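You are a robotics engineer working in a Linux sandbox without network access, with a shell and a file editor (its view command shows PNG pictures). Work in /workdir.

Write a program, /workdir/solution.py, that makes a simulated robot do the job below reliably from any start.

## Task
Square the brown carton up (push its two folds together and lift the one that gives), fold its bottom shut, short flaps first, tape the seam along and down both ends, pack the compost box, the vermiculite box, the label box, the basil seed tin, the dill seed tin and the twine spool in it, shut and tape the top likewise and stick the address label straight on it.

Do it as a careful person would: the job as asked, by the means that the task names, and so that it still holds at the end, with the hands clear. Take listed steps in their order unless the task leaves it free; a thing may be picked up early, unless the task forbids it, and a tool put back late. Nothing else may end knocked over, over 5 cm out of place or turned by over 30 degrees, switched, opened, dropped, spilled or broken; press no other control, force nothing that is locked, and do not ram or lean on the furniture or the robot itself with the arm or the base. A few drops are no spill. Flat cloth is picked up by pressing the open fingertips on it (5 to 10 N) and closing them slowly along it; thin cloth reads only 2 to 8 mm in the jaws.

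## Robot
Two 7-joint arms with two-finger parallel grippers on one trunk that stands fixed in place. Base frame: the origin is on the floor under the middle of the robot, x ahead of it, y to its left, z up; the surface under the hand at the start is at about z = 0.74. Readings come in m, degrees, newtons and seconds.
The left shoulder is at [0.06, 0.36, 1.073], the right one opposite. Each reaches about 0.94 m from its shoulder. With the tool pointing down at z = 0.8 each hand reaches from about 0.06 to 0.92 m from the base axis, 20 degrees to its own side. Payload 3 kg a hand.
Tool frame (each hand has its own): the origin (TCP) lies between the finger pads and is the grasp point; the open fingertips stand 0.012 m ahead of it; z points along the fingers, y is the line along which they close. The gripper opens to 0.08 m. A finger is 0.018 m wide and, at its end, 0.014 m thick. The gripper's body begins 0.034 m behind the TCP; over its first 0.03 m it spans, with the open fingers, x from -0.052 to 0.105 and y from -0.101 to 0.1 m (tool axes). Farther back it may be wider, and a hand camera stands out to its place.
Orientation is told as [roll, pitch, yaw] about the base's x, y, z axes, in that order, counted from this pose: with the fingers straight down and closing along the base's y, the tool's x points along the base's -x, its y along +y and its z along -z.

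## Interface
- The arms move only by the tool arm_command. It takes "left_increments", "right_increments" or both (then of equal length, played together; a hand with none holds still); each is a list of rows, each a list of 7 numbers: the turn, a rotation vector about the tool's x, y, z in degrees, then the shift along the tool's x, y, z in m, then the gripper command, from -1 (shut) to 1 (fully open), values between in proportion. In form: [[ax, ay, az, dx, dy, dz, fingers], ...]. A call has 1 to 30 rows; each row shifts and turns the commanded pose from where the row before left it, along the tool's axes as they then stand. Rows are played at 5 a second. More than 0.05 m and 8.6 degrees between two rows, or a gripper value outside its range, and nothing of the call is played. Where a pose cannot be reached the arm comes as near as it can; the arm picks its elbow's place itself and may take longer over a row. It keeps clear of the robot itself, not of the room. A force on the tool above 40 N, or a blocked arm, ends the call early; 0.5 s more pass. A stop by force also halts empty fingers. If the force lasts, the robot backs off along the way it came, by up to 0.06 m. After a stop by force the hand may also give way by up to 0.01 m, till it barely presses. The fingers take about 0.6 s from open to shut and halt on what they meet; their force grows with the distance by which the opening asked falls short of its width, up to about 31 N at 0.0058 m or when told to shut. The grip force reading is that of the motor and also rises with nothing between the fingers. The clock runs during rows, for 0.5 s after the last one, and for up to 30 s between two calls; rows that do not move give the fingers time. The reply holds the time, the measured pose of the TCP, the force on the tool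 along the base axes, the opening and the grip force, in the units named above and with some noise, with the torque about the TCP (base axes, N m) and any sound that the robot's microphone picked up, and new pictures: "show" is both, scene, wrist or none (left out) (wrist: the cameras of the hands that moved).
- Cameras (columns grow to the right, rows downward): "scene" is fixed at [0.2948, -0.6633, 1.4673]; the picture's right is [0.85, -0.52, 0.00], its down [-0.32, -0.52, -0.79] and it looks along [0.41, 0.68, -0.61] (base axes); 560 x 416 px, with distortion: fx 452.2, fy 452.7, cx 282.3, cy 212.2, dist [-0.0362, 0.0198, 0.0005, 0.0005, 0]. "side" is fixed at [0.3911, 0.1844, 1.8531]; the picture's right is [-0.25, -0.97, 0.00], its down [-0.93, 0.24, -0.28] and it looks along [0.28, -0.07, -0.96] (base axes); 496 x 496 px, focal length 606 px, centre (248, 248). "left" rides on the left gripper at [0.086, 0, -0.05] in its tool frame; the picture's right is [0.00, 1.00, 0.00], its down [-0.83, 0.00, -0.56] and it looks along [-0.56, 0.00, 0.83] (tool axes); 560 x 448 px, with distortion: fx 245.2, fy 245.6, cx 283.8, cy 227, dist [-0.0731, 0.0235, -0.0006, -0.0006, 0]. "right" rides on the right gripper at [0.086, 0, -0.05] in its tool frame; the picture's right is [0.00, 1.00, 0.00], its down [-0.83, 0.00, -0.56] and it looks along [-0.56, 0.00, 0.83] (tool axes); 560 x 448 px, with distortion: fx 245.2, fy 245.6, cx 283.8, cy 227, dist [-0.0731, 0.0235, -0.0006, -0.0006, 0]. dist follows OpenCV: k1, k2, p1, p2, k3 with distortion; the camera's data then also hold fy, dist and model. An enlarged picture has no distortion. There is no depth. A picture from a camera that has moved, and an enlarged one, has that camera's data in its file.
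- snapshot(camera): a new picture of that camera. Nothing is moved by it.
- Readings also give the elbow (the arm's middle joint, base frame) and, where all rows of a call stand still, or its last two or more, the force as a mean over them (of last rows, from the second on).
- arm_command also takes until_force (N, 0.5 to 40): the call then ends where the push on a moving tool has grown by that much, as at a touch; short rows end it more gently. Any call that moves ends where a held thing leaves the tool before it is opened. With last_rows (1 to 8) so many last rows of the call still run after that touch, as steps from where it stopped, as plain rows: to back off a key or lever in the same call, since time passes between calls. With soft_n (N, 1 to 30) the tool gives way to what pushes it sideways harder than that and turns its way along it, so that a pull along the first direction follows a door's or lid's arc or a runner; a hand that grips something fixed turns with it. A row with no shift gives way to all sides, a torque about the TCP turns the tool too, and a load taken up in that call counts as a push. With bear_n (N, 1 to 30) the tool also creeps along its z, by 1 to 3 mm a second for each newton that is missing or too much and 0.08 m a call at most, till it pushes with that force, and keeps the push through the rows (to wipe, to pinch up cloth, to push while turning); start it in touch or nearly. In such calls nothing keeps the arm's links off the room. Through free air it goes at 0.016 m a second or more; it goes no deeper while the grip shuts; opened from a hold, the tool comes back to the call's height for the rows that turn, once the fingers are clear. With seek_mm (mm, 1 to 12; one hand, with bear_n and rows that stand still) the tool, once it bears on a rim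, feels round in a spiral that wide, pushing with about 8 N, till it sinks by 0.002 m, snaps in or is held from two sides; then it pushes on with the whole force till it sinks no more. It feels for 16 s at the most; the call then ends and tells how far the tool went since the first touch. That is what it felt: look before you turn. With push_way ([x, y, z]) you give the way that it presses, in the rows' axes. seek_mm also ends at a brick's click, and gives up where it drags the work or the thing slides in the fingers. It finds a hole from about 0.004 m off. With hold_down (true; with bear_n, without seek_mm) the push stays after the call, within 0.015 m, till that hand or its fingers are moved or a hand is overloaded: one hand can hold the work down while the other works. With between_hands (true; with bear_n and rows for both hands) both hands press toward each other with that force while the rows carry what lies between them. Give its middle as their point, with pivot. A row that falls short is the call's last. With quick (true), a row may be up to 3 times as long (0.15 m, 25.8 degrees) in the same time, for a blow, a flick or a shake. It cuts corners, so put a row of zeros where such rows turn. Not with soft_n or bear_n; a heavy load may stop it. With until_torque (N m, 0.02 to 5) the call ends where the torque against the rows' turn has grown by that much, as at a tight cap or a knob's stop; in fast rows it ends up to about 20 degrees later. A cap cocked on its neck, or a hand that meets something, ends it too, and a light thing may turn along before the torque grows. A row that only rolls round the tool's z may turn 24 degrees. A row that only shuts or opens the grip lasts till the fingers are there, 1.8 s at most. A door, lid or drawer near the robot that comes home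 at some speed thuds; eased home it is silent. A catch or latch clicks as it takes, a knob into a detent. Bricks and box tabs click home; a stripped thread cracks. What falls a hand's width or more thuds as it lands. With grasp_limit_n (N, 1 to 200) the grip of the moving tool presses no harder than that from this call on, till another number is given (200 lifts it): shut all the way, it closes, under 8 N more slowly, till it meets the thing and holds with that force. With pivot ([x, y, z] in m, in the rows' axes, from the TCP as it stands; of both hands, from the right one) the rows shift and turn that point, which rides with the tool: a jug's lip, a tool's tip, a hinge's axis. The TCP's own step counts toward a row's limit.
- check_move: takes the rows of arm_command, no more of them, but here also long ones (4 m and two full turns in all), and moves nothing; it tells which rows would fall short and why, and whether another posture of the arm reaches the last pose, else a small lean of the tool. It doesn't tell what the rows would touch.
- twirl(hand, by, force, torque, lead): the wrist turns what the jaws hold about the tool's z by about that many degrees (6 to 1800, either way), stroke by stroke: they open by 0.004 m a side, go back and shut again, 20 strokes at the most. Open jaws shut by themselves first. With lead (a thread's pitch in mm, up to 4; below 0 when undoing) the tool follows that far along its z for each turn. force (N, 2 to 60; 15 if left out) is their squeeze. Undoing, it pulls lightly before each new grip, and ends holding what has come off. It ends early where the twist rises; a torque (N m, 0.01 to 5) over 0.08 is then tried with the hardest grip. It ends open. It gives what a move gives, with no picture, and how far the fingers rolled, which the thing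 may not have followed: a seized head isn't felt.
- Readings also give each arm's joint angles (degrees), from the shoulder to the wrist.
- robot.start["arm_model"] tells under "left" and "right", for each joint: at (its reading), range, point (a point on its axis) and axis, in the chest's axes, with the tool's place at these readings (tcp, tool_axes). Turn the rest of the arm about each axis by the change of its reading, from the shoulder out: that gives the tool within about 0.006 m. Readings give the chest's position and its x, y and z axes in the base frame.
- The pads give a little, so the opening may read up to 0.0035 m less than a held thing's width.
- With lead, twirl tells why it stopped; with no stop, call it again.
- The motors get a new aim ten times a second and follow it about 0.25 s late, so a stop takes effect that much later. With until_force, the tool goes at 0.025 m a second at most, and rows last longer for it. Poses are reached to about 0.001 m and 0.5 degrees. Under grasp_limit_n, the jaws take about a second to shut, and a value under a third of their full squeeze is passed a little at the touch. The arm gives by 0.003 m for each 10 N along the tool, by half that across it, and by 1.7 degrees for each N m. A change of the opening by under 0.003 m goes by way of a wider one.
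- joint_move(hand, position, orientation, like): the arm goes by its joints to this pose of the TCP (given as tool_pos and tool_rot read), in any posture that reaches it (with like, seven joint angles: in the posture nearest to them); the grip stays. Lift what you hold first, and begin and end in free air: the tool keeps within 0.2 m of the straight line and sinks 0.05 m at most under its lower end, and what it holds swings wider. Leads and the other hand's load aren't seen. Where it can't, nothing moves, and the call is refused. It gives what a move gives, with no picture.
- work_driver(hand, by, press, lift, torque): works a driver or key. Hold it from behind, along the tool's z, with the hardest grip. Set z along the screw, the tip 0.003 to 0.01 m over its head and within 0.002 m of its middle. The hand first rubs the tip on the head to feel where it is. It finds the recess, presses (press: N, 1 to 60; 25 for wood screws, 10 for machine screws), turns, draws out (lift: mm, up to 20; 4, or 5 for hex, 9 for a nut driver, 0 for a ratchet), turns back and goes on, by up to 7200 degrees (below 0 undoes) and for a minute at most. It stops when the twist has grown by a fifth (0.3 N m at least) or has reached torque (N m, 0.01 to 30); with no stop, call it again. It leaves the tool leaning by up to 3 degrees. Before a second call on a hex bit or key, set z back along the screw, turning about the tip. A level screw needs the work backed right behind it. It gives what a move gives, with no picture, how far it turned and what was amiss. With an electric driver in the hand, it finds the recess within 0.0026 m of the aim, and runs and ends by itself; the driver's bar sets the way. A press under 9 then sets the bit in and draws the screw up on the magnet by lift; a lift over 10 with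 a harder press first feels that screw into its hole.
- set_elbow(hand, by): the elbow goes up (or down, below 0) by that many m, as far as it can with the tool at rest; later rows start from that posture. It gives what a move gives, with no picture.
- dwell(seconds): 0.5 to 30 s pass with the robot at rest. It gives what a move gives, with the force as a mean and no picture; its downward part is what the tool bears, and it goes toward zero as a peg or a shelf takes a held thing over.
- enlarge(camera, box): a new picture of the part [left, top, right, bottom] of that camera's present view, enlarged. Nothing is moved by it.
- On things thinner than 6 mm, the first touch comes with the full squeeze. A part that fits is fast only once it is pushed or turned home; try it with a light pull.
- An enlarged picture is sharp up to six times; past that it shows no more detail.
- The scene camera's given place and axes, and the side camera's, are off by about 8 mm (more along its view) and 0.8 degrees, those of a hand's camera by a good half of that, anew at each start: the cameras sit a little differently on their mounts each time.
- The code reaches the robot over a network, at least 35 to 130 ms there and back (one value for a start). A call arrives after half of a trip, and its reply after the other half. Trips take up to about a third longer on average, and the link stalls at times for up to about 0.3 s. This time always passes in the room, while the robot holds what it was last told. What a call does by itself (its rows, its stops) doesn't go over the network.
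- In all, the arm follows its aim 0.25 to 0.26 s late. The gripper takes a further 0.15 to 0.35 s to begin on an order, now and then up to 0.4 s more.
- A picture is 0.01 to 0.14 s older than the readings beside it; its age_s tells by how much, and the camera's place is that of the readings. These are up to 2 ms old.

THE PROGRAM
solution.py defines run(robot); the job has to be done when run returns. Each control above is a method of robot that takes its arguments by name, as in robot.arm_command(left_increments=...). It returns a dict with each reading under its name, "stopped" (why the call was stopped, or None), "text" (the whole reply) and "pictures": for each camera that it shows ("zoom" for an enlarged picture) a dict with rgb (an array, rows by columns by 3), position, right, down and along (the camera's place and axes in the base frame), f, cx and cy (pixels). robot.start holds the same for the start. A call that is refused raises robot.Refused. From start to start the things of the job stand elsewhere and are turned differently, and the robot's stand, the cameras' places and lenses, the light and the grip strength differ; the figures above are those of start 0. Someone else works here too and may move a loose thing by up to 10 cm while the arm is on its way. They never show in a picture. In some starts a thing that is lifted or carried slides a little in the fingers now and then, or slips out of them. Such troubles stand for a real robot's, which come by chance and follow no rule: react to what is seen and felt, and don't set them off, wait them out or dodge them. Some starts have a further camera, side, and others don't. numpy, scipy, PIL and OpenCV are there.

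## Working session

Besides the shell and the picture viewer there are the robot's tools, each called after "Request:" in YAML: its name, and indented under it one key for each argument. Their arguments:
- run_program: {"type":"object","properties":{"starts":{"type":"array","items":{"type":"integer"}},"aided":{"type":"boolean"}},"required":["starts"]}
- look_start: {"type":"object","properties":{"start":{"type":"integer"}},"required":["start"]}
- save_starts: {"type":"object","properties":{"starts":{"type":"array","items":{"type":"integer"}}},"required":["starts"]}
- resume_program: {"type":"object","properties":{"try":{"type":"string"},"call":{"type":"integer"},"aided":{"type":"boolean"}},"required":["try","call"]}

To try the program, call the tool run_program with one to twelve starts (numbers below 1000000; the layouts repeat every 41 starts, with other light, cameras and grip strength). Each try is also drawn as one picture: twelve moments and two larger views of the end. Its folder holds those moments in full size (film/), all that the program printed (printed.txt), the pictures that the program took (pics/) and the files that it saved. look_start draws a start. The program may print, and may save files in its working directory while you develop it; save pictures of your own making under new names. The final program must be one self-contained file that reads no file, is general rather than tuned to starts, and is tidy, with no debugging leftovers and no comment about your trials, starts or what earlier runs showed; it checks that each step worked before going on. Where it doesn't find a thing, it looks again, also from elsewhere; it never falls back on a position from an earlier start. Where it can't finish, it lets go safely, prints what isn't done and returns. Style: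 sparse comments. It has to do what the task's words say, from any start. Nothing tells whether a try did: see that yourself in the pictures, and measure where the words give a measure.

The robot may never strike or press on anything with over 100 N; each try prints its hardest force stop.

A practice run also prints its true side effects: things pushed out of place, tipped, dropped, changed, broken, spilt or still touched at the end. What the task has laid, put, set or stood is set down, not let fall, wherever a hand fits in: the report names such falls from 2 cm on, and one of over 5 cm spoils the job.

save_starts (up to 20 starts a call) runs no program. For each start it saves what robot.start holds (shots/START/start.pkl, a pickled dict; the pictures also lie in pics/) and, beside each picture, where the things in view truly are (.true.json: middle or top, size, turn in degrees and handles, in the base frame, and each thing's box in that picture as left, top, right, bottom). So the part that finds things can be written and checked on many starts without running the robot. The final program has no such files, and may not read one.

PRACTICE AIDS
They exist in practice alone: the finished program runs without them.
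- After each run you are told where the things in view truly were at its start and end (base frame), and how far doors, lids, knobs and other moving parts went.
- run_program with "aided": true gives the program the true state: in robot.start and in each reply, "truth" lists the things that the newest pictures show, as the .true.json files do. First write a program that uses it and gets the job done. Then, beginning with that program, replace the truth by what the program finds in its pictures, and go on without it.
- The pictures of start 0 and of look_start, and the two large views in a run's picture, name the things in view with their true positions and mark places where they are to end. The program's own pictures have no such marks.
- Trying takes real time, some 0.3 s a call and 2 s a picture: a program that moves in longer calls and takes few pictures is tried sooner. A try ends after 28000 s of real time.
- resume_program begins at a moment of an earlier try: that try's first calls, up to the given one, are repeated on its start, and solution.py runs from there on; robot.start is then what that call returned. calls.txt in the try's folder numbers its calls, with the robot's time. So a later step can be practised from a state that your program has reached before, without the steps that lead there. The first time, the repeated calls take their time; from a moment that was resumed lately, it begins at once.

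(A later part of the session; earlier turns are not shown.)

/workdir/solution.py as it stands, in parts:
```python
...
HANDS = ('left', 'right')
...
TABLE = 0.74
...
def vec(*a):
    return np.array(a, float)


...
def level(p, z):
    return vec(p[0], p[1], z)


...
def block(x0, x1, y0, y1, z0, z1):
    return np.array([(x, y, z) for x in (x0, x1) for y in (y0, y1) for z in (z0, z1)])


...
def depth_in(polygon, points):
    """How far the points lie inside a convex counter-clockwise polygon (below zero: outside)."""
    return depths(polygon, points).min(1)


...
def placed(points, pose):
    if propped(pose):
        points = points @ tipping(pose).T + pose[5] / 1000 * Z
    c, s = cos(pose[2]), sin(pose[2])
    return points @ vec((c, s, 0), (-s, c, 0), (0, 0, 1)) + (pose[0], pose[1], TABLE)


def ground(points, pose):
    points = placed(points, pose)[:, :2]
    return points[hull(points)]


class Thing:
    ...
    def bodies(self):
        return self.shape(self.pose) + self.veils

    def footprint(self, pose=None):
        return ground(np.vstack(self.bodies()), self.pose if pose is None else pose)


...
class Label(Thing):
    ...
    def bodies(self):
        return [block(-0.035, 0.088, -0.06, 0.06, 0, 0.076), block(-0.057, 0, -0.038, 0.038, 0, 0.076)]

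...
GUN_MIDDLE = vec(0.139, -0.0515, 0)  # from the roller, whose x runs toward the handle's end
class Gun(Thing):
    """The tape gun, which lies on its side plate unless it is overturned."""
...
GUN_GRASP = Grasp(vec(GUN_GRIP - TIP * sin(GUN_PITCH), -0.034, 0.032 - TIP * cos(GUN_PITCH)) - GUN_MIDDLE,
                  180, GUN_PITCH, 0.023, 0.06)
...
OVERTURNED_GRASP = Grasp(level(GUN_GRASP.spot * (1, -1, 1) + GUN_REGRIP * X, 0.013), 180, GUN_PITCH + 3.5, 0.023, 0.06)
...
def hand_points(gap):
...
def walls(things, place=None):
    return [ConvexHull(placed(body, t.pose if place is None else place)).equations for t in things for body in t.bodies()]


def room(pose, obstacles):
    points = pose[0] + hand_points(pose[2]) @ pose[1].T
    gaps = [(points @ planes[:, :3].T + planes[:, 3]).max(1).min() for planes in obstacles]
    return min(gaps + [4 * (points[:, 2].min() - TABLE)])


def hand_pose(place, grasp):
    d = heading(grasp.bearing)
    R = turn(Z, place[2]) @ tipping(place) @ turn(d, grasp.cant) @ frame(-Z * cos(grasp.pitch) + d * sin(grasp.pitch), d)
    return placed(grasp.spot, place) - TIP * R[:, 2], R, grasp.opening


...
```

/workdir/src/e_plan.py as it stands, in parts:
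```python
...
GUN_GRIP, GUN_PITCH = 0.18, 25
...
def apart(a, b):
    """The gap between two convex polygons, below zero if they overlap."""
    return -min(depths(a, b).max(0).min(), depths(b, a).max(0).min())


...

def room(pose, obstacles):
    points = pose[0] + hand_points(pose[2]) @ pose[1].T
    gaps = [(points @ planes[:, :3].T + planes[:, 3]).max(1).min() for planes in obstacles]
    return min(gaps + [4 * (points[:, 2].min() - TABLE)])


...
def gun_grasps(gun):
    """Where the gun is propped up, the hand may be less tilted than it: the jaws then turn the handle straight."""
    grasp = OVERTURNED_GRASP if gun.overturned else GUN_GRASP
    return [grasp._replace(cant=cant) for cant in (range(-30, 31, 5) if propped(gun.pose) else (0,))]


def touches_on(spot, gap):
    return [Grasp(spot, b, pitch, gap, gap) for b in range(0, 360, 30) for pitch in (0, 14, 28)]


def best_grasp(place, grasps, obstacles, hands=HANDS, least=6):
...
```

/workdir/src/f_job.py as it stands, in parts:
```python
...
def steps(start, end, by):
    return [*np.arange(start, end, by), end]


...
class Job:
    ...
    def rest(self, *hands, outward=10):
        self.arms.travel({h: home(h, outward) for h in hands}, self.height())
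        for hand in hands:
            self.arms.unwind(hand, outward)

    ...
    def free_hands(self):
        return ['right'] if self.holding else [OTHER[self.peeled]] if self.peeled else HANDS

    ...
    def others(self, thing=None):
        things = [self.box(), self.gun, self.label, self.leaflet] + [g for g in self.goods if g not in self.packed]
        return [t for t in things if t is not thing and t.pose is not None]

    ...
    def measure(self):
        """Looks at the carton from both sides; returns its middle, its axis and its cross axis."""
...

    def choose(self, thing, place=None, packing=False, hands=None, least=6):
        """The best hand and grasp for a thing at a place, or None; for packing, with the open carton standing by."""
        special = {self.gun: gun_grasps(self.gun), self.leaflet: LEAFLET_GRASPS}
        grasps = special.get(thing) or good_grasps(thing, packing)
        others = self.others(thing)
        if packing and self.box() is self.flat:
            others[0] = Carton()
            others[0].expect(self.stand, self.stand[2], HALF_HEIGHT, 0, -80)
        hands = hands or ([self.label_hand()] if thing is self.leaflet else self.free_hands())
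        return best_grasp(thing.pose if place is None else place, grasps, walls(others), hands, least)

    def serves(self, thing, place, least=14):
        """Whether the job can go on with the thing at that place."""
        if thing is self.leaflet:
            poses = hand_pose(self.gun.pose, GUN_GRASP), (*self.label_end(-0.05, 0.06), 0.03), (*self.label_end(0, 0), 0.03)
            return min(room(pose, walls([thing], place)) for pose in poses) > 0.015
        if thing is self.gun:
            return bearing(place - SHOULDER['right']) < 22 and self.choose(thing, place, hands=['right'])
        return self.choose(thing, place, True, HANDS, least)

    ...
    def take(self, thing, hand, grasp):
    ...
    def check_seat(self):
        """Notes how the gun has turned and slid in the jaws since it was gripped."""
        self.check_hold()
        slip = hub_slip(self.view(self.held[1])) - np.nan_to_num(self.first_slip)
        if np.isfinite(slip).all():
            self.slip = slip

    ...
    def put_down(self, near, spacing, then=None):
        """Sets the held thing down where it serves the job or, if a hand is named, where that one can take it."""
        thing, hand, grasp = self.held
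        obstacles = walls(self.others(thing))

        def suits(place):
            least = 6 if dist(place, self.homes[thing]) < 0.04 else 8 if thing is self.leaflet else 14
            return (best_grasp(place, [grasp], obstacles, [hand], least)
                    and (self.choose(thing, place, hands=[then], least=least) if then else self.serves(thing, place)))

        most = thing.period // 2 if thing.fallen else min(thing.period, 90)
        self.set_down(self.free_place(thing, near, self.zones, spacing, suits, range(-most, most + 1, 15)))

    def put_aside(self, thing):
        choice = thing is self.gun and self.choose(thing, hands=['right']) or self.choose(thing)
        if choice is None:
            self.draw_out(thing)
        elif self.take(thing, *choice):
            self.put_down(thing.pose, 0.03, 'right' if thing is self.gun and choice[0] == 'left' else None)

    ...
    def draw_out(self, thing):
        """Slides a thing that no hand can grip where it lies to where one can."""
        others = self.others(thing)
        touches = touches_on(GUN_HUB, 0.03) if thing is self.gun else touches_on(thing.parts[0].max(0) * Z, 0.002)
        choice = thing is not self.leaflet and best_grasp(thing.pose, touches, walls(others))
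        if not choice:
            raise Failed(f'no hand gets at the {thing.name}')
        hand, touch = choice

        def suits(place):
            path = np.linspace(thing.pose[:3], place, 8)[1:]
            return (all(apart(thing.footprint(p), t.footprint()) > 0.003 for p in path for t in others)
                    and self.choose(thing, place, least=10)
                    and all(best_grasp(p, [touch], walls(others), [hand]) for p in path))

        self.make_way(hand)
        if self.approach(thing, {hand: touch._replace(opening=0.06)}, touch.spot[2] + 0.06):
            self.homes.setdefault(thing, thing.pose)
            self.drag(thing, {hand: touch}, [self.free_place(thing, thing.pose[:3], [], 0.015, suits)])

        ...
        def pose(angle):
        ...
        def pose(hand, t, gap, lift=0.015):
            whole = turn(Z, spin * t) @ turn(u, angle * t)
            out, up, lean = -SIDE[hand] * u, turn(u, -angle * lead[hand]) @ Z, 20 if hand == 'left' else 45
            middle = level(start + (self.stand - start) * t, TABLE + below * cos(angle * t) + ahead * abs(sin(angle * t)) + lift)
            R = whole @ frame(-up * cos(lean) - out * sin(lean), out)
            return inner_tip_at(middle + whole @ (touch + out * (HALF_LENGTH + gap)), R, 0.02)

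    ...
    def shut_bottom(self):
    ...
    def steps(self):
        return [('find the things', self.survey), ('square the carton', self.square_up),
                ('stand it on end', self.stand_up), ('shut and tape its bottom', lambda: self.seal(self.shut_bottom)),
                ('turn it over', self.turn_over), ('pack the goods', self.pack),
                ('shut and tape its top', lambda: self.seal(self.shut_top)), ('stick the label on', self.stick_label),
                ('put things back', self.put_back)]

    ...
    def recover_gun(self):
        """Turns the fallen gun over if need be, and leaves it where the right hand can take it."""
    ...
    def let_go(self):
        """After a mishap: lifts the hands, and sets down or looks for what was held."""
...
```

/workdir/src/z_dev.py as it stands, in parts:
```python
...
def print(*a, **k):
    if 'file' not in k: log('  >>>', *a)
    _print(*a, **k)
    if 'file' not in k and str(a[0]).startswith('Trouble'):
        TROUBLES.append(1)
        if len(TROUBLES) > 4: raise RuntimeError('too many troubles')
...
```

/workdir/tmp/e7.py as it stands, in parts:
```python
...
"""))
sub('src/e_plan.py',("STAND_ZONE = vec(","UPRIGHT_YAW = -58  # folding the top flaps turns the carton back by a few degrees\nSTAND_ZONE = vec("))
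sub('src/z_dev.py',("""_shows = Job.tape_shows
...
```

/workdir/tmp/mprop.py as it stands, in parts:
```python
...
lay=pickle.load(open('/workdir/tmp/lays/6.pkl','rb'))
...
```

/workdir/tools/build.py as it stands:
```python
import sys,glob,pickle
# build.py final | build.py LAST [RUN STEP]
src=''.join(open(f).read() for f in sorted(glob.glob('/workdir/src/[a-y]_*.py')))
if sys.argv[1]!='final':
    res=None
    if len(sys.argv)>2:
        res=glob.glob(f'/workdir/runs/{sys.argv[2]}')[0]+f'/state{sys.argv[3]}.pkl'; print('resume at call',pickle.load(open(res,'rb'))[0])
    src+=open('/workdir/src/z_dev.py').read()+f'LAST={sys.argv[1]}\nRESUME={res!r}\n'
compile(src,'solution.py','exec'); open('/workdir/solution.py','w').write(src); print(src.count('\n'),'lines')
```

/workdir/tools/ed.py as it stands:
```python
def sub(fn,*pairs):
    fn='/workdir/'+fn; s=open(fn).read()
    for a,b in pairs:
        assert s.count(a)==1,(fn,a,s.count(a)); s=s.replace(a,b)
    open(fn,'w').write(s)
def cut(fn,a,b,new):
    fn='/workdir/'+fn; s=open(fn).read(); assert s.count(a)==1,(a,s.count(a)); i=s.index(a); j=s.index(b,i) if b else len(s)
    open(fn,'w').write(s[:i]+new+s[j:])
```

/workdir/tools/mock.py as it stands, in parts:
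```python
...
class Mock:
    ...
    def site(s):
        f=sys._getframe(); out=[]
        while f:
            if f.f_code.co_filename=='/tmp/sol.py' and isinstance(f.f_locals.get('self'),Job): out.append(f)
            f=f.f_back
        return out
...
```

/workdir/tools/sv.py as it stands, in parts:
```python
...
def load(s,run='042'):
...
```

View /workdir/runs/062_start227/pics/250_right.png

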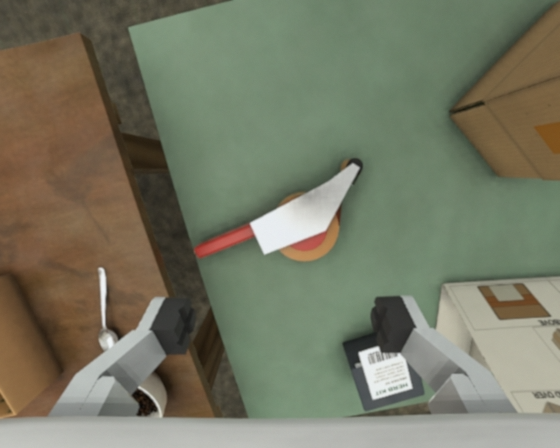

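```bash
cd /workdir; cat > tmp/chk.py <<'E'
import sys; sys.path.insert(0,'/workdir')
from solution import *
for name,g in (('std',OVERTURNED_GRASP),('10',OVERTURNED_GRASP._replace(pitch=10)),('0',OVERTURNED_GRASP._replace(pitch=0))):
    p,R,gap=hand_pose(vec(.59,-.472,101-180),g); pts=p+hand_points(gap)@R.T
    print(name,p.round(3),'min y under .86:',pts[pts[:,2]<.86,1].min().round(3), 'under .9', pts[pts[:,2]<.9,1].min().round(3))
    gun=Gun(); gun.lay(True); gun.pose=vec(.59,-.472,-79); print('  room to gun',room((p,R,gap),walls([gun])))
gun=Gun(); gun.pose=vec(.59,-.472,-79)
for pitch in (25,12,0):
  for dx in (0,.02,.045):
    g=GUN_GRASP._replace(pitch=pitch,spot=GUN_GRASP.spot+dx*X); pose=hand_pose(gun.pose,g); pts=pose[0]+hand_points(.06)@pose[1].T
    print(pitch,dx,'room',round(room(pose,walls([gun])),4),pts[pts[:,2]<.86,1].min().round(3))
print(GUN_GRASP,OVERTURNED_GRASP)
E
python3 tmp/chk.py; grep -n "def take_gun" -A62 src/f_job.py; cat tmp/mprop.py | head -50; wc -l tools/mock.py
```

```text
std [ 0.589 -0.56   0.764] min y under .86: -0.673 under .9 -0.718
  room to gun 0.003780688051788772
10 [ 0.589 -0.557  0.765] min y under .86: -0.623 under .9 -0.637
  room to gun 0.018799999999919326
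0 [ 0.588 -0.555  0.765] min y under .86: -0.609 under .9 -0.614
  room to gun 0.008839817474828426
25 0 room 0.0056 -0.599
25 0.02 room 0.0056 -0.618
25 0.045 room 0.0056 -0.643
12 0 room 0.008 -0.575
12 0.02 room 0.0181 -0.595
12 0.045 room 0.0188 -0.619
0 0 room 0.0078 -0.558
0 0.02 room 0.0166 -0.578
0 0.045 room 0.0188 -0.602
Grasp(spot=array([0.03592858, 0.0175    , 0.02112431]), bearing=180, pitch=25, width=0.023, opening=0.06, cant=0) Grasp(spot=array([ 0.08092858, -0.0175    ,  0.013     ]), bearing=180, pitch=28.5, width=0.023, opening=0.06, cant=0)
715:    def take_gun(self):
716-        for _ in range(RETRIES + 1):
717-            if not self.held and (choice := self.choose(self.gun, hands=['right'], least=2)):
718-                self.take(self.gun, *choice)
719-        if not self.held:
720-            raise Failed('the tape gun could not be gripped')
721-
722-    def stow_gun(self):
723-        """Lays the gun out of the way or, once the top is taped, back in its place."""
724-        gun = self.gun
725-        back = self.packed and self.homes[gun][1] < 0
726-        if back:
727-            self.zones = [ground(PEEL_ZONE, self.label.pose)]
728-        if back or min(apart(zone, gun.footprint()) for zone in self.zones) < 0:
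729-            self.take_gun()
730-            self.put_down(*((self.homes[gun], 0.006) if back else (gun.pose, 0.012)))
731-        elif self.held:
732-            self.set_down(gun.pose)
733-
734-    def tape(self):
735-        """Runs the tape up one end, along the seam and down the other end, while the left hand holds the flaps."""
736-        arms, (middle, u, w) = self.arms, self.frame()
737-        top = middle + HALF_HEIGHT * Z
738-        first, last = top + HALF_LENGTH * u, top - HALF_LENGTH * u
739-
740-        def at(edge, ahead, up, tilt):
741-            return self.seated(gun_pose(edge - ahead * u + up * Z, -u, tilt))
742-
743-        def roll(edge, *points, **options):
744-            arms.move('right', *[at(edge, *p) for p in points], **options)
745-            self.check_hold()
746-            return arms.heard
747-
748-        def meet(pose, way):
749-            beyond = arms.touch('right', pose, 0.016 * way, 2, 0.002)
750-            if abs(beyond) > 0.013:
751-                raise Failed('the roller did not meet the end of the carton')
752-            return beyond
753-
754-        self.rest('right', outward=0)
755-        arms.move('right', home('right', 0, 0.68))
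756-        self.check_hold()
757-        high = TABLE + 0.21 - top[2]
758-        work = [at(first, *p) for p in ((-0.04, high, -25), (-0.03, -TAIL, -45), (-0.006, -TAIL, -45), (-0.006, 0.012, -45),
759-                                        (0.005, 0.012, -15), (0.065, 0.012, -15), (0.15, 0.012, 14))]
760-        work += [at(last, *p) for p in ((0, 0.012, 40), (0.022, -0.004, 65), (0.012, -TAIL, 65), (0.015, -TAIL, 31))]
761-        for tilt in (-3, 8):
762-            arms.steer('right', [at(first, -0.06, high + 0.02, tilt), at(first, -0.04, high, tilt)], work, wrist_over)
763-            if arms.joints('right')[4] < -100:
764-                break
765-        else:
766-            raise Failed('the right wrist did not turn over')
767-        self.check_seat()
768-        if np.abs(self.slip / (14, 6, 22)).max() > 1:
769-            raise Failed('the tape gun has slid in the jaws')
770-        roll(first, (-0.04, high, -25), (-0.028, -TAIL, -45), step=0.02, hold=2)
771-        first = first - u * meet(at(first, -0.012, -TAIL, -45), -u)
772-        roll(first, (-0.005, -TAIL, -45), step=0.003, hold=3)
773-        roll(first, (-0.005, -0.004, -45), step=0.005, hold=2)
774-        roll(first, (-0.008, 0.003, -45), (-0.009, 0.01, -38), (-0.005, 0.017, -26), (0.004, 0.019, -15),
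775-             (0.011, 0.018, -15), (0.011, 0.013, -15), step=0.004, sweep=3)
776-        arms.press('right', arms.aim['right'], 6, 4)
777-        arms.press('right', shifted(arms.aim['right'], -0.054 * u), 6, 2, step=0.004)
import sys; sys.argv=['x']
__name__='m'; exec(open('/workdir/tools/mock.py').read()); FAST=True
lay=pickle.load(open('/workdir/tmp/lays/6.pkl','rb'))
for P,over in [((0.734,-0.349,296.2,50,17.3,33.5),False),((0.734,-0.349,296.2,-25,10,20),True),((0.7,-0.4,200,-30,-10,20),False)]:
    m=Mock(lay,True); job=m.job=Job(m); t0=time.time()
    def find(t,*a,**k):
        if t.pose is None: t.pose=lay[0][t.name].copy()
        return True
    follow=lambda *a:True; agreement=lambda *a:(1,1); fit=lambda *a,**k:0; hub_slip=lambda v:np.zeros(3); coloured=lambda v,p,c:float(len(v)>1); Job.tape_contrast=lambda j:1
    bare_cells=lambda v:np.c_[lay[1],np.full(len(lay[1]),TABLE)]
    for name,step in job.steps()[:3]: step()
    job.shut_bottom(); job.measure(); job.take(job.gun,*job.choose(job.gun)); m.notes={}
    S=[0]
    def find_fallen(t,*a):
        if not S[0]: t.lay(over); t.pose=vec(*P); S[0]=1
        return True
    _ac=m.arm_command
    def ac(_ac=_ac,m=m,**kw):
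        if 'pass_gun' in [f.f_code.co_name for f in m.site()] and 'grasp_limit_n' in kw:
            for h in HANDS:
                if kw.get(h+'_increments',[[0]])[0][-1]==-1: m.held[h]='tape gun'
        if 'pass_gun' in [f.f_code.co_name for f in m.site()]: kw.pop('until_force',None)
        return _ac(**kw)
    m.arm_command=ac; m.held.pop('right'); m.g['right']=0
    try:
        job.let_go(); print('choice',job.choose(job.gun)); job.recover_gun(); print(P,'done',m.n,round(m.t),round(time.time()-t0),job.gun.pose,job.holding)
        for name,step in job.steps()[3:]: step()
    except Failed as e: print(P,'FAILED',e,[f'{f.name}:{f.lineno}' for f in traceback.extract_tb(e.__traceback__)][1:])
    for k,v in m.notes.items():
        if not (k[1].startswith("arms close") and v[0]>.03): print('    ',v[2],*k,round(v[0],3))
183 tools/mock.py
```

```bash
cd /workdir; cat tools/mock.py
```

```text
"""Offline kinematic mock: python errors, reach, clearances. usage: mock.py [-v] [-fast] N.."""
import sys,glob,pickle,time,traceback,os
import numpy as np
sys.path.insert(0,'/workdir/tools'); import fol,arm2
src=''.join(open(f).read() for f in sorted(glob.glob('/workdir/src/[a-y]_*.py')))
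open(f'/tmp/sol{os.getpid()}.py','w').write(src); os.replace(f'/tmp/sol{os.getpid()}.py','/tmp/sol.py'); exec(compile(src,'/tmp/sol.py','exec'))
np.set_printoptions(precision=3,suppress=True,linewidth=170)
ST=pickle.load(open('/workdir/shots/0/start.pkl','rb')); AM=ST['arm_model']
def fkp(h,q):
    m=AM[h]; R=np.eye(3); t=vec(0,0,1.073); P=[]
    for i in range(7):
        a=unit(m['axis'][i]); p=np.array(m['point'][i]); P.append(R@p+t)
        Q=turn(a,q[i]-m['at'][i]); t=t+R@(p-Q@p); R=R@Q
    return np.array(P)
COL={'flat carton':(150,110,70),'carton':(150,110,70),'tape gun':(170,40,35),'address label':(235,235,235),'leaflet':(205,200,180),'compost box':(150,110,70),'vermiculite box':(210,180,50),'label box':(225,225,225),'basil seed tin':(50,130,60),'dill seed tin':(50,90,170),'twine spool':(160,120,75)}
TRACE=os.environ.get('TRACE')
class Mock:
    class Refused(Exception): pass
    def __init__(s,lay,verbose):
        s.lay,s.tab=lay; s.v=verbose; s.n=0; s.t=0; s.job=None; s.notes={}; s.held={}
        s.p={h:vec(*ST[h+'_tool_pos']) for h in HANDS}; s.R={h:DOWN.copy() for h in HANDS}; s.q={h:vec(*ST[h+'_joint angles']) for h in HANDS}
        s.g={h:.08 for h in HANDS}; s.F={h:np.zeros(3) for h in HANDS}; s.start=dict(s.reply(),arm_model=AM); s.ob={}
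    def reply(s,stopped=None,text=''):
        s.n+=1; o=dict(t=s.t,stopped=stopped,text=text,pictures={})
        for h in HANDS:
            o.update({h+'_tool_pos':s.p[h].tolist(),h+'_tool_rot':Rotation.from_matrix(s.R[h]@DOWN.T).as_euler('xyz',degrees=True).tolist(),h+'_contact_force':s.F[h].tolist(),h+'_ft_torque':[0,0,0],h+'_finger_gap':s.g[h],h+'_joint angles':s.q[h].tolist(),h+'_gripper_force':0})
        return o
    def site(s):
        f=sys._getframe(); out=[]
        while f:
            if f.f_code.co_filename=='/tmp/sol.py' and isinstance(f.f_locals.get('self'),Job): out.append(f)
            f=f.f_back
        return out
    def note(s,kind,val,extra=''):
        k=('>'.join(f'{f.f_code.co_name}:{f.f_lineno}' for f in s.site()[::-1] if f.f_code.co_name not in('look','attempt'))[-60:],kind)
        if k not in s.notes or val<s.notes[k][0]: s.notes[k]=(val,extra,s.n)
    def check(s,h):
        j=s.job; p,R=s.p[h],s.R[h]; names=[f.f_code.co_name for f in s.site()]
        pts=hand_points(s.g[h]); pts=p+pts[pts[:,2]>-.2]@R.T; P=fkp(h,s.q[h])
        arm=np.vstack([np.linspace(P[3],P[5],8),np.linspace(P[5],p-.16*R[:,2],4)])
        for t in s.world():
            if t.name in s.held.values() : continue
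            key=(t.name,tuple(t.pose),getattr(t,'middle',0))
            if key not in s.ob: s.ob[key]=[ConvexHull(placed(b+(np.arange(len(b))%2)[:,None]*vec(0,0,1e-4),t.pose)).equations for b in t.bodies()]
            d=min((pts@E[:,:3].T+E[:,3]).max(1).min() for E in s.ob[key]); a=min((arm@E[:,:3].T+E[:,3]).max(1).min() for E in s.ob[key])-.055
            box=t.name in('carton','flat carton'); transit=any(n in('look','rest') for n in names) or sys._getframe(3).f_code.co_name in('fly','steer') or sys._getframe(2).f_code.co_name=='steer'
            mine=any(f.f_locals.get('thing') is t for f in s.site()) or t.name=='address label' and 'peel_label' in names
            if (d<.003 and not (box and not transit) and not (mine and not transit)) : s.note(f'{h} hand near {t.name}',d)
            if a<(-.01 if box else .01): s.note(f'{h} ARM near {t.name}',a)
        if h in s.held and s.held[h]=='tape gun':
            G=np.vstack(j.gun.bodies()); hp,hR,_=hand_pose(vec(0,0,0),GUN_GRASP); G=(placed(G,vec(0,0,0))-hp)@hR@R.T+p
            for t in s.world():
                if t is j.gun or t.name=='carton' and sys._getframe(2).f_code.co_name!='steer' and sys._getframe(3).f_code.co_name!='fly': continue
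                d=min((G@E[:,:3].T+E[:,3]).max(1).min() for E in s.ob[(t.name,tuple(t.pose),getattr(t,'middle',0))])
                if d<.002: s.note(f'GUN near {t.name}',d)
        o=OTHER[h]; Po=fkp(o,s.q[o]); oa=np.vstack([np.linspace(Po[3],Po[5],8),np.linspace(Po[5],s.p[o]-.07*s.R[o][:,2],5)])
        d=arm2.gap(s.q['left'],s.q['right'],s.g['left'],s.g['right'])
        if d[0]<.05: s.note('arms close '+d[1]+'/'+d[2],d[0])
        if s.held.get(h)=='tape gun':
            d=np.linalg.norm(np.vstack([G,pts])[:,None]-oa,axis=-1).min()-.06
            if d<.015: s.note('gun/hand near other arm',d)
        if pts[:,2].min()<TABLE-.006: s.note(f'{h} under table',pts[:,2].min()-TABLE)
    def track(s,h,p,R,like=None):
        if like is not None:
            q,m=postures(h,p,R)
            if not len(q): raise s.Refused('no')
            i=np.argmin(((q-like)**2).sum(1)); q1,ok=fol.follow(h,q[i],*s.off(h,p,R))
            P=np.array([fol.fk(h,s.q[h]+(q1-s.q[h])*t)[0] for t in np.linspace(0,1,9)]); dev=np.linalg.norm(P-np.linspace(P[0],P[-1],9),axis=1).max()
            if dev>.2 or P[:,2].min()<min(P[0,2],P[-1,2])-.05: s.note(f'{h} REFUSED',-dev); raise s.Refused('no way')
            if dev>.1: s.note(f'{h} jm swing',-dev)
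            q0=s.q[h]
            for t in (.25,.5,.75) if dev>.02 else ():
                s.q[h]=q0+(q1-q0)*t; s.p[h],s.R[h]=fol.fk(h,s.q[h])[:2]; s.check(h)
        else: q1,ok=fol.follow(h,s.q[h],*s.off(h,p,R))
        m=np.minimum(q1-JOINT_MIN,JOINT_MAX-q1); m[[0,2]]+=10*(abs(q1[1])<25)
        if not ok: s.note(f'{h} SHORT',-1,(p,q1.round())); return False
        if m.min()<3 or q1[3]>169: s.note(f'{h} margin j{m.argmin()+1}',m.min(),(p,q1.round()))
        if abs(q1[4])>100 and s.held.get(h)!='tape gun' and abs(q1[5])<25: s.note(f'{h} wrist spin',-abs(q1[4]),q1.round())
        s.q[h]=q1; s.p[h]=p; s.R[h]=R; return True
    def off(s,h,p,R): return p,R
    def arm_command(s,**kw):
        rows={h:kw[h+'_increments'] for h in HANDS if h+'_increments' in kw}; n={len(r) for r in rows.values()}
        assert len(n)==1 and 1<=min(n)<=30,n
        import json; json.dumps(kw)
        fr=s.site(); name=fr[0].f_code.co_name; stop=None; text=''
        for h,rs in rows.items():
            for r in rs:
                assert len(r)==7 and dist(r[:3])<=8.6 and dist(r[3:6])<=.05 and -1<=r[6]<=1,r
        for i in range(min(n)):
            for h,rs in rows.items():
                r=rs[i]; g=(r[6]+1)*.04
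                if g<.001 and name=='take': s.held[h]=fr[0].f_locals['thing'].name; s.w=fr[0].f_locals['grasp'].width-.001
                if g>.001: s.held.pop(h,None)
                s.g[h]=s.w if h in s.held else g
                if dist(r[:6])>0:
                    if not s.track(h,s.p[h]+s.R[h]@r[3:6],s.R[h]@Rotation.from_rotvec(r[:3],degrees=True).as_matrix()): return s.reply()
                    s.check(h)
            s.t+=.2 if 'until_force' not in kw else max(.2,dist(r[3:6])/.025)
        s.t+=.7
        if TRACE and TRACE in [f.f_code.co_name for f in fr]: print('      ',s.n,fr[0].f_code.co_name,fr[0].f_lineno,*[f'{h[0]} {s.p[h]} {s.q[h].round().astype(int).tolist()}' for h in rows])
        if 'until_force' in kw and name!='take':
            f=sys._getframe(); back=0
            while f and f.f_code.co_name!='touch': f=f.f_back
            if f: back=dist(f.f_locals['way'])
            s.p[h]=s.p[h]-back*unit(s.R[h]@r[3:6]); stop='changed by as much as was asked'
        for h in HANDS: s.F[h]=np.zeros(3)
        if name=='tumble' and 'u' in fr[0].f_locals and 'gap' in fr[0].f_locals and 'squeeze' not in fr[0].f_locals: u=fr[0].f_locals['u']; s.F={'right':7*u,'left':-7*u}
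        if name=='tumble' and 'squeeze' in fr[0].f_locals and min(n)>12: s.job.carton.pose=vec(5,5,*s.job.carton.pose[2:])
        return s.reply(stop,'heard: rip' if name in('tape','roll') else '')
    def joint_move(s,hand,position,orientation,like):
        s.nj=getattr(s,'nj',0)+1
        R=Rotation.from_euler('xyz',orientation,degrees=True).as_matrix()@DOWN
        s.track(hand,vec(*position),R,vec(*like)); s.check(hand); s.t+=2.5
        if TRACE and TRACE in [f.f_code.co_name for f in s.site()]: print('       jm',hand[0],s.p[hand],s.q[hand].round())
        return s.reply()
    def set_elbow(s,hand,by):
        s.ne=getattr(s,'ne',0)+1
        s.q[hand]=fol.elbow_up(hand,s.q[hand]); s.t+=2; return s.reply()
    def dwell(s,seconds): s.t+=seconds; return s.reply()
    def world(s):
        j=s.job; out=[]
        for t in [j.flat if j.carton.pose is None else j.carton,j.gun,j.label,j.leaflet]+[g for g in j.goods if g not in j.packed]:
            if t.pose is None:
                import copy; t=copy.copy(t); t.pose=s.lay[t.name]
            out.append(t)
        return out
    def snapshot(s,camera):
        h=camera; A=(s.R[h]@CAMERA_AXES).T
        pic=dict(position=s.p[h]+s.R[h]@CAMERA,right=A[0],down=A[1],along=A[2],f=245.2,fy=245.6,cx=283.8,cy=227,dist=[-0.0731,0.0235,-0.0006,-0.0006,0],rgb=np.full((448,560,3),(120,150,125),np.uint8))
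        if not FAST:
            v=View(pic,np.zeros(9),.08,None); im=pic['rgb']
            for t in sorted(s.world(),key=lambda t:-dist(t.centre(),v.eye)):
                for b in t.shape(t.pose):
                    c=placed(b,t.pose); c=(c[:,None,None]+(c[None,:,None]-c[:,None,None])*vec(0,.25,.5)[:,None]).reshape(-1,3); c=c[v.local(c)[:,2]>.03]
                    if len(c)>3:
                        px=v.pixels(c); cv2.fillConvexPoly(im,(px[hull(px)]*16).astype(np.int32),COL[t.name],cv2.LINE_AA,4)
            s.lastpic=im
        s.n+=1; return dict(pictures={h:pic},text='')
def draw(j,n):
    S=420; px=lambda p:(int((0.8-p[1])*S),int((1.15-p[0])*S)); im=np.full((int(1.15*S),int(1.6*S),3),255,np.uint8)
    poly=lambda P,c:cv2.polylines(im,[np.array([px(p) for p in P])],True,c,1,cv2.LINE_AA)
    poly(j.table,(0,160,0))
    for z in j.zones: poly(z,(255,120,0))
    for t in j.others():
        for b in t.bodies(): poly(ground(b,t.pose),(0,0,255) if t is j.gun else (0,0,0))
        cv2.putText(im,t.name[:4],px(t.pose),0,.35,(200,0,0))
    for h in HANDS: cv2.circle(im,px(SHOULDER[h]),int(.08*S),(0,0,0)); cv2.circle(im,px(j.arms.place(h)),5,(200,0,200),-1)
    cv2.putText(im,str(n),(5,20),0,.7,(0,0,0)); cv2.imwrite(f'/workdir/tmp/d{n}.png',im)
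_route=route
def route(model,hand,start,approach,work,bias):
    r=_route(model,hand,start,approach,work,bias)
    if r[1] is None: print('    no posture',hand,[(i,len(approach),p.round(2).tolist(),R[:,2].round(1).tolist()) for i,(p,R) in enumerate(approach) if not len(postures(hand,p,R)[0])][:2])
    return r
if __name__=='__main__':
    FAST='-slow' not in sys.argv; V='-v' in sys.argv
    _follow,_find,_fit=follow,find,fit
    for n in [int(a) for a in sys.argv[1:] if a[0]!='-']:
        lay=pickle.load(open(f'/workdir/tmp/lays/{n}.pkl','rb')); m=Mock(lay,V); job=m.job=Job(m); t0=time.time()
        def find(t,*a,**k):
            if t.pose is None: t.pose=lay[0][t.name].copy()
            return True
        def follow(t,views):
            if not FAST and t.name=='carton':
                p=t.pose.copy(); ok=_follow(t,views); print('   follow',ok,t.pose-p,agreement(t,views)); t.pose=p
            return True
        if FAST: agreement=lambda *a:(1,1)
        def fit(*a,**k):
            if not FAST and len(a)==3: _fit(*a)
        hub_slip=lambda v:np.zeros(3)
        coloured=lambda v,p,c:float(len(v)>1)
        Job.tape_contrast=lambda j:1
        bare_cells=lambda v:np.c_[lay[1],np.full(len(lay[1]),TABLE)]
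        if os.path.exists('/workdir/tools/mockpatch.py'): exec(open('/workdir/tools/mockpatch.py').read())
        try:
            for name,step in job.steps():
                step()
                if V: print('  ',name,m.n,round(m.t))
            draw(job,n)
            print(n,'done',m.n,'calls',round(m.t),'s; cpu',round(time.time()-t0),'jm',m.nj,'elbow',getattr(m,'ne',0))
        except Failed as e: draw(job,n); print(n,'FAILED',name,e,[f'{f.name}:{f.lineno}' for f in traceback.extract_tb(e.__traceback__)][1:])
        except Exception: print(n,'CRASH',traceback.format_exc()[-900:])
        for k,v in m.notes.items():
            if not (k[1].startswith("arms close") and v[0]>.03 or "raise_wall" in k[0] and "ARM" in k[1] or "splay" in k[0] and "j4" in k[1]): print('    ',v[2],*k,round(v[0],3),v[1] if V else '')
```

```bash
cd /workdir; cat > tmp/e1.py <<'E'
from ed import *
sub('src/e_plan.py',
("def room(pose, obstacles):", '''def benches(table):
    """Higher furniture may stand right beside the table."""
    (x, y), size, yaw = cv2.minAreaRect(table.astype(np.float32))
    return [ConvexHull(placed(block(size[k % 2] / 2 + 0.01, 2, -2, 2, -1, 0.12), (x, y, yaw + 90 * k))).equations
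            for k in range(4)]


def room(pose, obstacles):'''),
("def touches_on(spot, gap):", '''def carrying_grasps(gun):
    """Upright grasps, which need less room, but serve only to move the gun."""
    spot = vec(0.2, -0.034, 0.021) - GUN_MIDDLE
    spot = level(spot * (1, -1, 1), 0.016) if gun.overturned else spot
    return [grasp._replace(spot=spot, bearing=b, pitch=pitch) for grasp in gun_grasps(gun)
            for b, pitch in ((180, 12), (180, 0), (0, 0), (0, -12))]


def touches_on(spot, gap):'''))
sub('src/f_job.py',
("""    def choose(self, thing, place=None""", """    def obstacles(self, thing, others=None):
        return walls(others or self.others(thing)) + (benches(self.table) if thing.fallen else [])

    def choose(self, thing, place=None"""),
("grasps, walls(others), hands, least)","grasps, self.obstacles(thing, others), hands, least)"),
("obstacles = walls(self.others(thing))","obstacles = self.obstacles(thing)"),
("""        if thing is self.gun:
            self.check_seat()
            down""","""        if thing is self.gun and grasp.pitch == GUN_PITCH:
            self.check_seat()
            down"""),
("""        choice = thing is self.gun and self.choose(thing, hands=['right']) or self.choose(thing)
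        if choice is None:""","""        choice = self.choose(thing)
        if thing is self.gun:
            choice = (self.choose(thing, hands=['right']) or choice
                      or best_grasp(thing.pose, carrying_grasps(thing), self.obstacles(thing), self.free_hands()))
        if choice is None:"""),
("        others = self.others(thing)\n        touches = touches_on","        others, obstacles = self.others(thing), self.obstacles(thing)\n        touches = touches_on"),
("best_grasp(thing.pose, touches, walls(others))","best_grasp(thing.pose, touches, obstacles)"),
("best_grasp(p, [touch], walls(others), [hand])","best_grasp(p, [touch], obstacles, [hand])"))
E
PYTHONPATH=tools python3 tmp/e1.py; python3 tools/build.py final; cat > tmp/chk.py <<'E'
import sys; sys.path.insert(0,'/workdir')
from solution import *
for over in (False,True):
    gun=Gun(); gun.lay(over); gun.pose=vec(.59,-.472,-79)
    for g in carrying_grasps(gun): print(over,g.bearing,g.pitch,round(room(hand_pose(gun.pose,g),walls([gun])),4))
T=vec((.2,-.635),(1.04,-.635),(1.04,.6),(.2,.6))
print(best_grasp(gun.pose,gun_grasps(gun),benches(T)),best_grasp(gun.pose,carrying_grasps(gun),benches(T)))
E
python3 tmp/chk.py; nproc
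cat > tmp/mfuzz.py <<'E'
import sys; A=[int(a) for a in sys.argv[1:]]; sys.argv=['x']
__name__='m'; exec(open('/workdir/tools/mock.py').read()); FAST=True
import copy
for n in A:
    rng=np.random.default_rng(n); lay=pickle.load(open(f'/workdir/tmp/lays/{n}.pkl','rb'))
    m0=Mock(lay,True); job=m0.job=Job(m0)
    def find(t,*a,**k):
        if t.pose is None: t.pose=lay[0][t.name].copy()
        return True
    follow=lambda *a:True; agreement=lambda *a:(1,1); fit=lambda *a,**k:0; hub_slip=lambda v:np.zeros(3); coloured=lambda v,p,c:float(len(v)>1); Job.tape_contrast=lambda j:1
    bare_cells=lambda v:np.c_[lay[1],np.full(len(lay[1]),TABLE)]
    for name,step in job.steps()[:3]: step()
    job.shut_bottom(); job.measure(); job.take(job.gun,*job.choose(job.gun,hands=['right'],least=2)); job.rest('right'); m0.notes={}; job.views=[]
    for trial in range(8):
        m=copy.deepcopy(m0); job=m.job; t0=time.time(); over=bool(trial%2); g=Gun(); g.lay(over)
        while True:
            g.pose=vec(rng.uniform(.35,.88),rng.uniform(-.62,0),rng.uniform(-180,180))
            if depth_in(job.table,g.pose[None])[0]>.06 and all(min(apart(ground(b,g.pose),t.footprint()) for b in g.bodies())>0 for t in job.others(job.gun)): break
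        P=g.pose.copy(); S=[0]
        def find_fallen(t,*a):
            if not S[0]: t.lay(over); t.pose=P.copy(); S[0]=1
            return True
        _ac=m.arm_command; used=[]
        def ac(_ac=_ac,m=m,**kw):
            names=[f.f_code.co_name for f in m.site()]
            if 'grasp_limit_n' in kw and names[0]=='take': used.append((m.site()[0].f_locals['hand'][0],m.site()[0].f_locals['grasp'].pitch))
            if names[0]=='drag' and 'drag' not in used: used.append('drag')
            if 'pass_gun' in names and 'grasp_limit_n' in kw:
                for h in HANDS:
                    if kw.get(h+'_increments',[[0]])[0][-1]==-1: m.held[h]='tape gun'
            if 'pass_gun' in names: kw.pop('until_force',None)
            return _ac(**kw)
        m.arm_command=ac; m.held.pop('right'); m.g['right']=0
        try:
            job.let_go(); job.recover_gun(); print(n,P,over,'ok',round(m.t-m0.t),'s cpu',round(time.time()-t0),used,flush=True)
        except Failed as e: print(n,P,over,'FAILED',e,used,[f'{f.name}:{f.lineno}' for f in traceback.extract_tb(e.__traceback__)][1:],flush=True)
        for k,v in m.notes.items():
            if not (k[1].startswith("arms close") and v[0]>.03 or 'margin' in k[1] or 'GUN' in k[1] or 'swing' in k[1]): print('      ',k[0][-40:],k[1],round(v[0],3))
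E
(for n in 22 23 26 30; do OMP_NUM_THREADS=1 timeout 170 python3 tmp/mfuzz.py $n > tmp/fz$n.txt 2>&1 & done; wait); cat tmp/fz{22,23,26,30}.txt
```

```text
2201 lines
False 180 12 0.0188
False 180 0 0.0188
False 0 0 0.0188
False 0 -12 0.0138
True 180 12 0.0188
True 180 0 0.0106
True 0 0 0.012
True 0 -12 0.0188
None ('right', Grasp(spot=array([ 0.061 , -0.0175,  0.016 ]), bearing=180, pitch=0, width=0.023, opening=0.06, cant=0))
2
22 [   0.544   -0.496 -148.119] False ok 57 s cpu 2 [('r', 0)]
22 [   0.644   -0.243 -161.949] True ok 93 s cpu 4 [('l', 28.5)]
       recover_gun:2151>take:1402>approach:1391 left hand near carton -0.006
       recover_gun:2151>take:1406 left ARM near carton -0.018
       recover_gun:2151>take:1407 left ARM near carton -0.018
       recover_gun:2152>pass_gun:2121>rest:1248 left hand near carton 0.002
       recover_gun:2152>pass_gun:2125 arms close fing/body 0.02
       recover_gun:2152>pass_gun:2126 arms close fing/fing 0.018
       recover_gun:2152>pass_gun:2126 gun/hand near other arm 0.001
       recover_gun:2152>pass_gun:2131 arms close fing/body 0.02
22 [   0.603   -0.416 -102.065] False ok 16 s cpu 1 []
22 [  0.704  -0.364 125.395] True ok 119 s cpu 60 [('r', 28.5), ('r', 25)]
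       recover_gun:2152>pass_gun:2125 arms close body/fing 0.02
       recover_gun:2152>pass_gun:2126 arms close fing/fing 0.018
       recover_gun:2152>pass_gun:2126 gun/hand near other arm 0.001
       recover_gun:2152>pass_gun:2131 arms close body/fing 0.02
       ver_gun:2153>put_down:1487>set_down:1453 left hand near leaflet 0.002
22 [   0.642   -0.212 -170.504] False ok 15 s cpu 0 []
22 [ 0.671 -0.252 -7.036] True ok 150 s cpu 52 [('r', 0), ('r', 28.5), ('r', 25)]
       recover_gun:2152>pass_gun:2125 arms close body/fing 0.02
       recover_gun:2152>pass_gun:2126 arms close fing/fing 0.018
       recover_gun:2152>pass_gun:2126 gun/hand near other arm 0.001
       recover_gun:2152>pass_gun:2131 arms close body/fing 0.02
       ver_gun:2153>put_down:1487>set_down:1453 left hand near leaflet 0.002
22 [   0.599   -0.483 -112.465] False ok 16 s cpu 1 []
23 [  0.41   -0.215 127.245] False ok 69 s cpu 5 ['drag', ('r', 25)]
       0>put_aside:1496>take:1402>approach:1391 right hand near carton 0.0
23 [ 0.457 -0.485 77.97 ] True ok 85 s cpu 4 [('r', 28.5)]
       recover_gun:2152>pass_gun:2125 arms close body/fing 0.02
       recover_gun:2152>pass_gun:2126 arms close fing/fing 0.018
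       recover_gun:2152>pass_gun:2126 gun/hand near other arm 0.001
       recover_gun:2152>pass_gun:2131 arms close body/fing 0.02
23 [  0.599  -0.363 -54.307] False ok 15 s cpu 1 []
23 [  0.384  -0.338 -71.477] True ok 88 s cpu 33 [('r', 28.5)]
       recover_gun:2152>pass_gun:2125 arms close body/fing 0.02
       recover_gun:2152>pass_gun:2126 arms close fing/fing 0.018
       recover_gun:2152>pass_gun:2126 gun/hand near other arm 0.001
       recover_gun:2152>pass_gun:2131 arms close body/fing 0.02
23 [ 0.556 -0.285 66.092] False ok 45 s cpu 2 ['drag']
23 [   0.681   -0.16  -173.442] True ok 106 s cpu 7 ['drag', ('l', 28.5)]
       recover_gun:2151>take:1402>approach:1391 left hand near carton 0.001
       recover_gun:2151>take:1405 left ARM near carton -0.011
       recover_gun:2151>take:1406 left ARM near carton -0.047
       recover_gun:2151>take:1407 left ARM near carton -0.047
       recover_gun:2151>take:1416 left ARM near carton -0.039
       recover_gun:2152>pass_gun:2121>rest:1248 left hand near carton -0.001
       recover_gun:2152>pass_gun:2125 arms close fing/body 0.02
       recover_gun:2152>pass_gun:2126 arms close fing/fing 0.018
       recover_gun:2152>pass_gun:2126 gun/hand near other arm 0.001
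       recover_gun:2152>pass_gun:2131 arms close fing/body 0.02
23 [  0.697  -0.284 126.483] False ok 15 s cpu 1 []
23 [   0.588   -0.198 -134.886] True ok 90 s cpu 4 [('l', 28.5)]
       recover_gun:2152>pass_gun:2125 arms close fing/body 0.02
       recover_gun:2152>pass_gun:2126 arms close fing/fing 0.018
       recover_gun:2152>pass_gun:2126 gun/hand near other arm 0.001
       recover_gun:2152>pass_gun:2131 arms close fing/body 0.02
26 [   0.611   -0.475 -155.661] False ok 16 s cpu 1 []
26 [ 0.728 -0.116 17.401] True ok 126 s cpu 54 [('r', 0), ('r', 28.5)]
       recover_gun:2152>pass_gun:2125 arms close body/fing 0.02
       recover_gun:2152>pass_gun:2126 arms close fing/fing 0.018
       recover_gun:2152>pass_gun:2126 gun/hand near other arm 0.001
       recover_gun:2152>pass_gun:2131 arms close body/fing 0.02
26 [ 0.686 -0.515 19.559] False ok 16 s cpu 0 []
26 [  0.443  -0.306 -56.878] True ok 106 s cpu 70 [('r', 28.5)]
       recover_gun:2152>pass_gun:2125 arms close body/fing 0.02
       recover_gun:2152>pass_gun:2126 arms close fing/fing 0.018
       recover_gun:2152>pass_gun:2126 gun/hand near other arm 0.001
       recover_gun:2152>pass_gun:2131 arms close body/fing 0.02
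26 [  0.486  -0.279 125.362] False ok 57 s cpu 3 [('r', 0)]
30 [   0.475   -0.354 -146.782] False ok 16 s cpu 0 []
30 [  0.664  -0.135 132.328] True FAILED there is no free place for the tape gun [] ['recover_gun:2150', 'put_aside:1495', 'draw_out:1534', 'free_place:1474']
30 [  0.523  -0.552 -36.429] False ok 16 s cpu 1 []
30 [ 0.664 -0.465 51.88 ] True FAILED there is no free place for the tape gun ['drag', ('r', 28.5)] ['recover_gun:2153', 'put_down:1487', 'free_place:1474']
       recover_gun:2152>pass_gun:2125 arms close body/fing 0.02
       recover_gun:2152>pass_gun:2126 arms close fing/fing 0.018
       recover_gun:2152>pass_gun:2126 gun/hand near other arm 0.001
       recover_gun:2152>pass_gun:2131 arms close body/fing 0.02
30 [ 0.757 -0.241 87.744] False ok 16 s cpu 0 []
```

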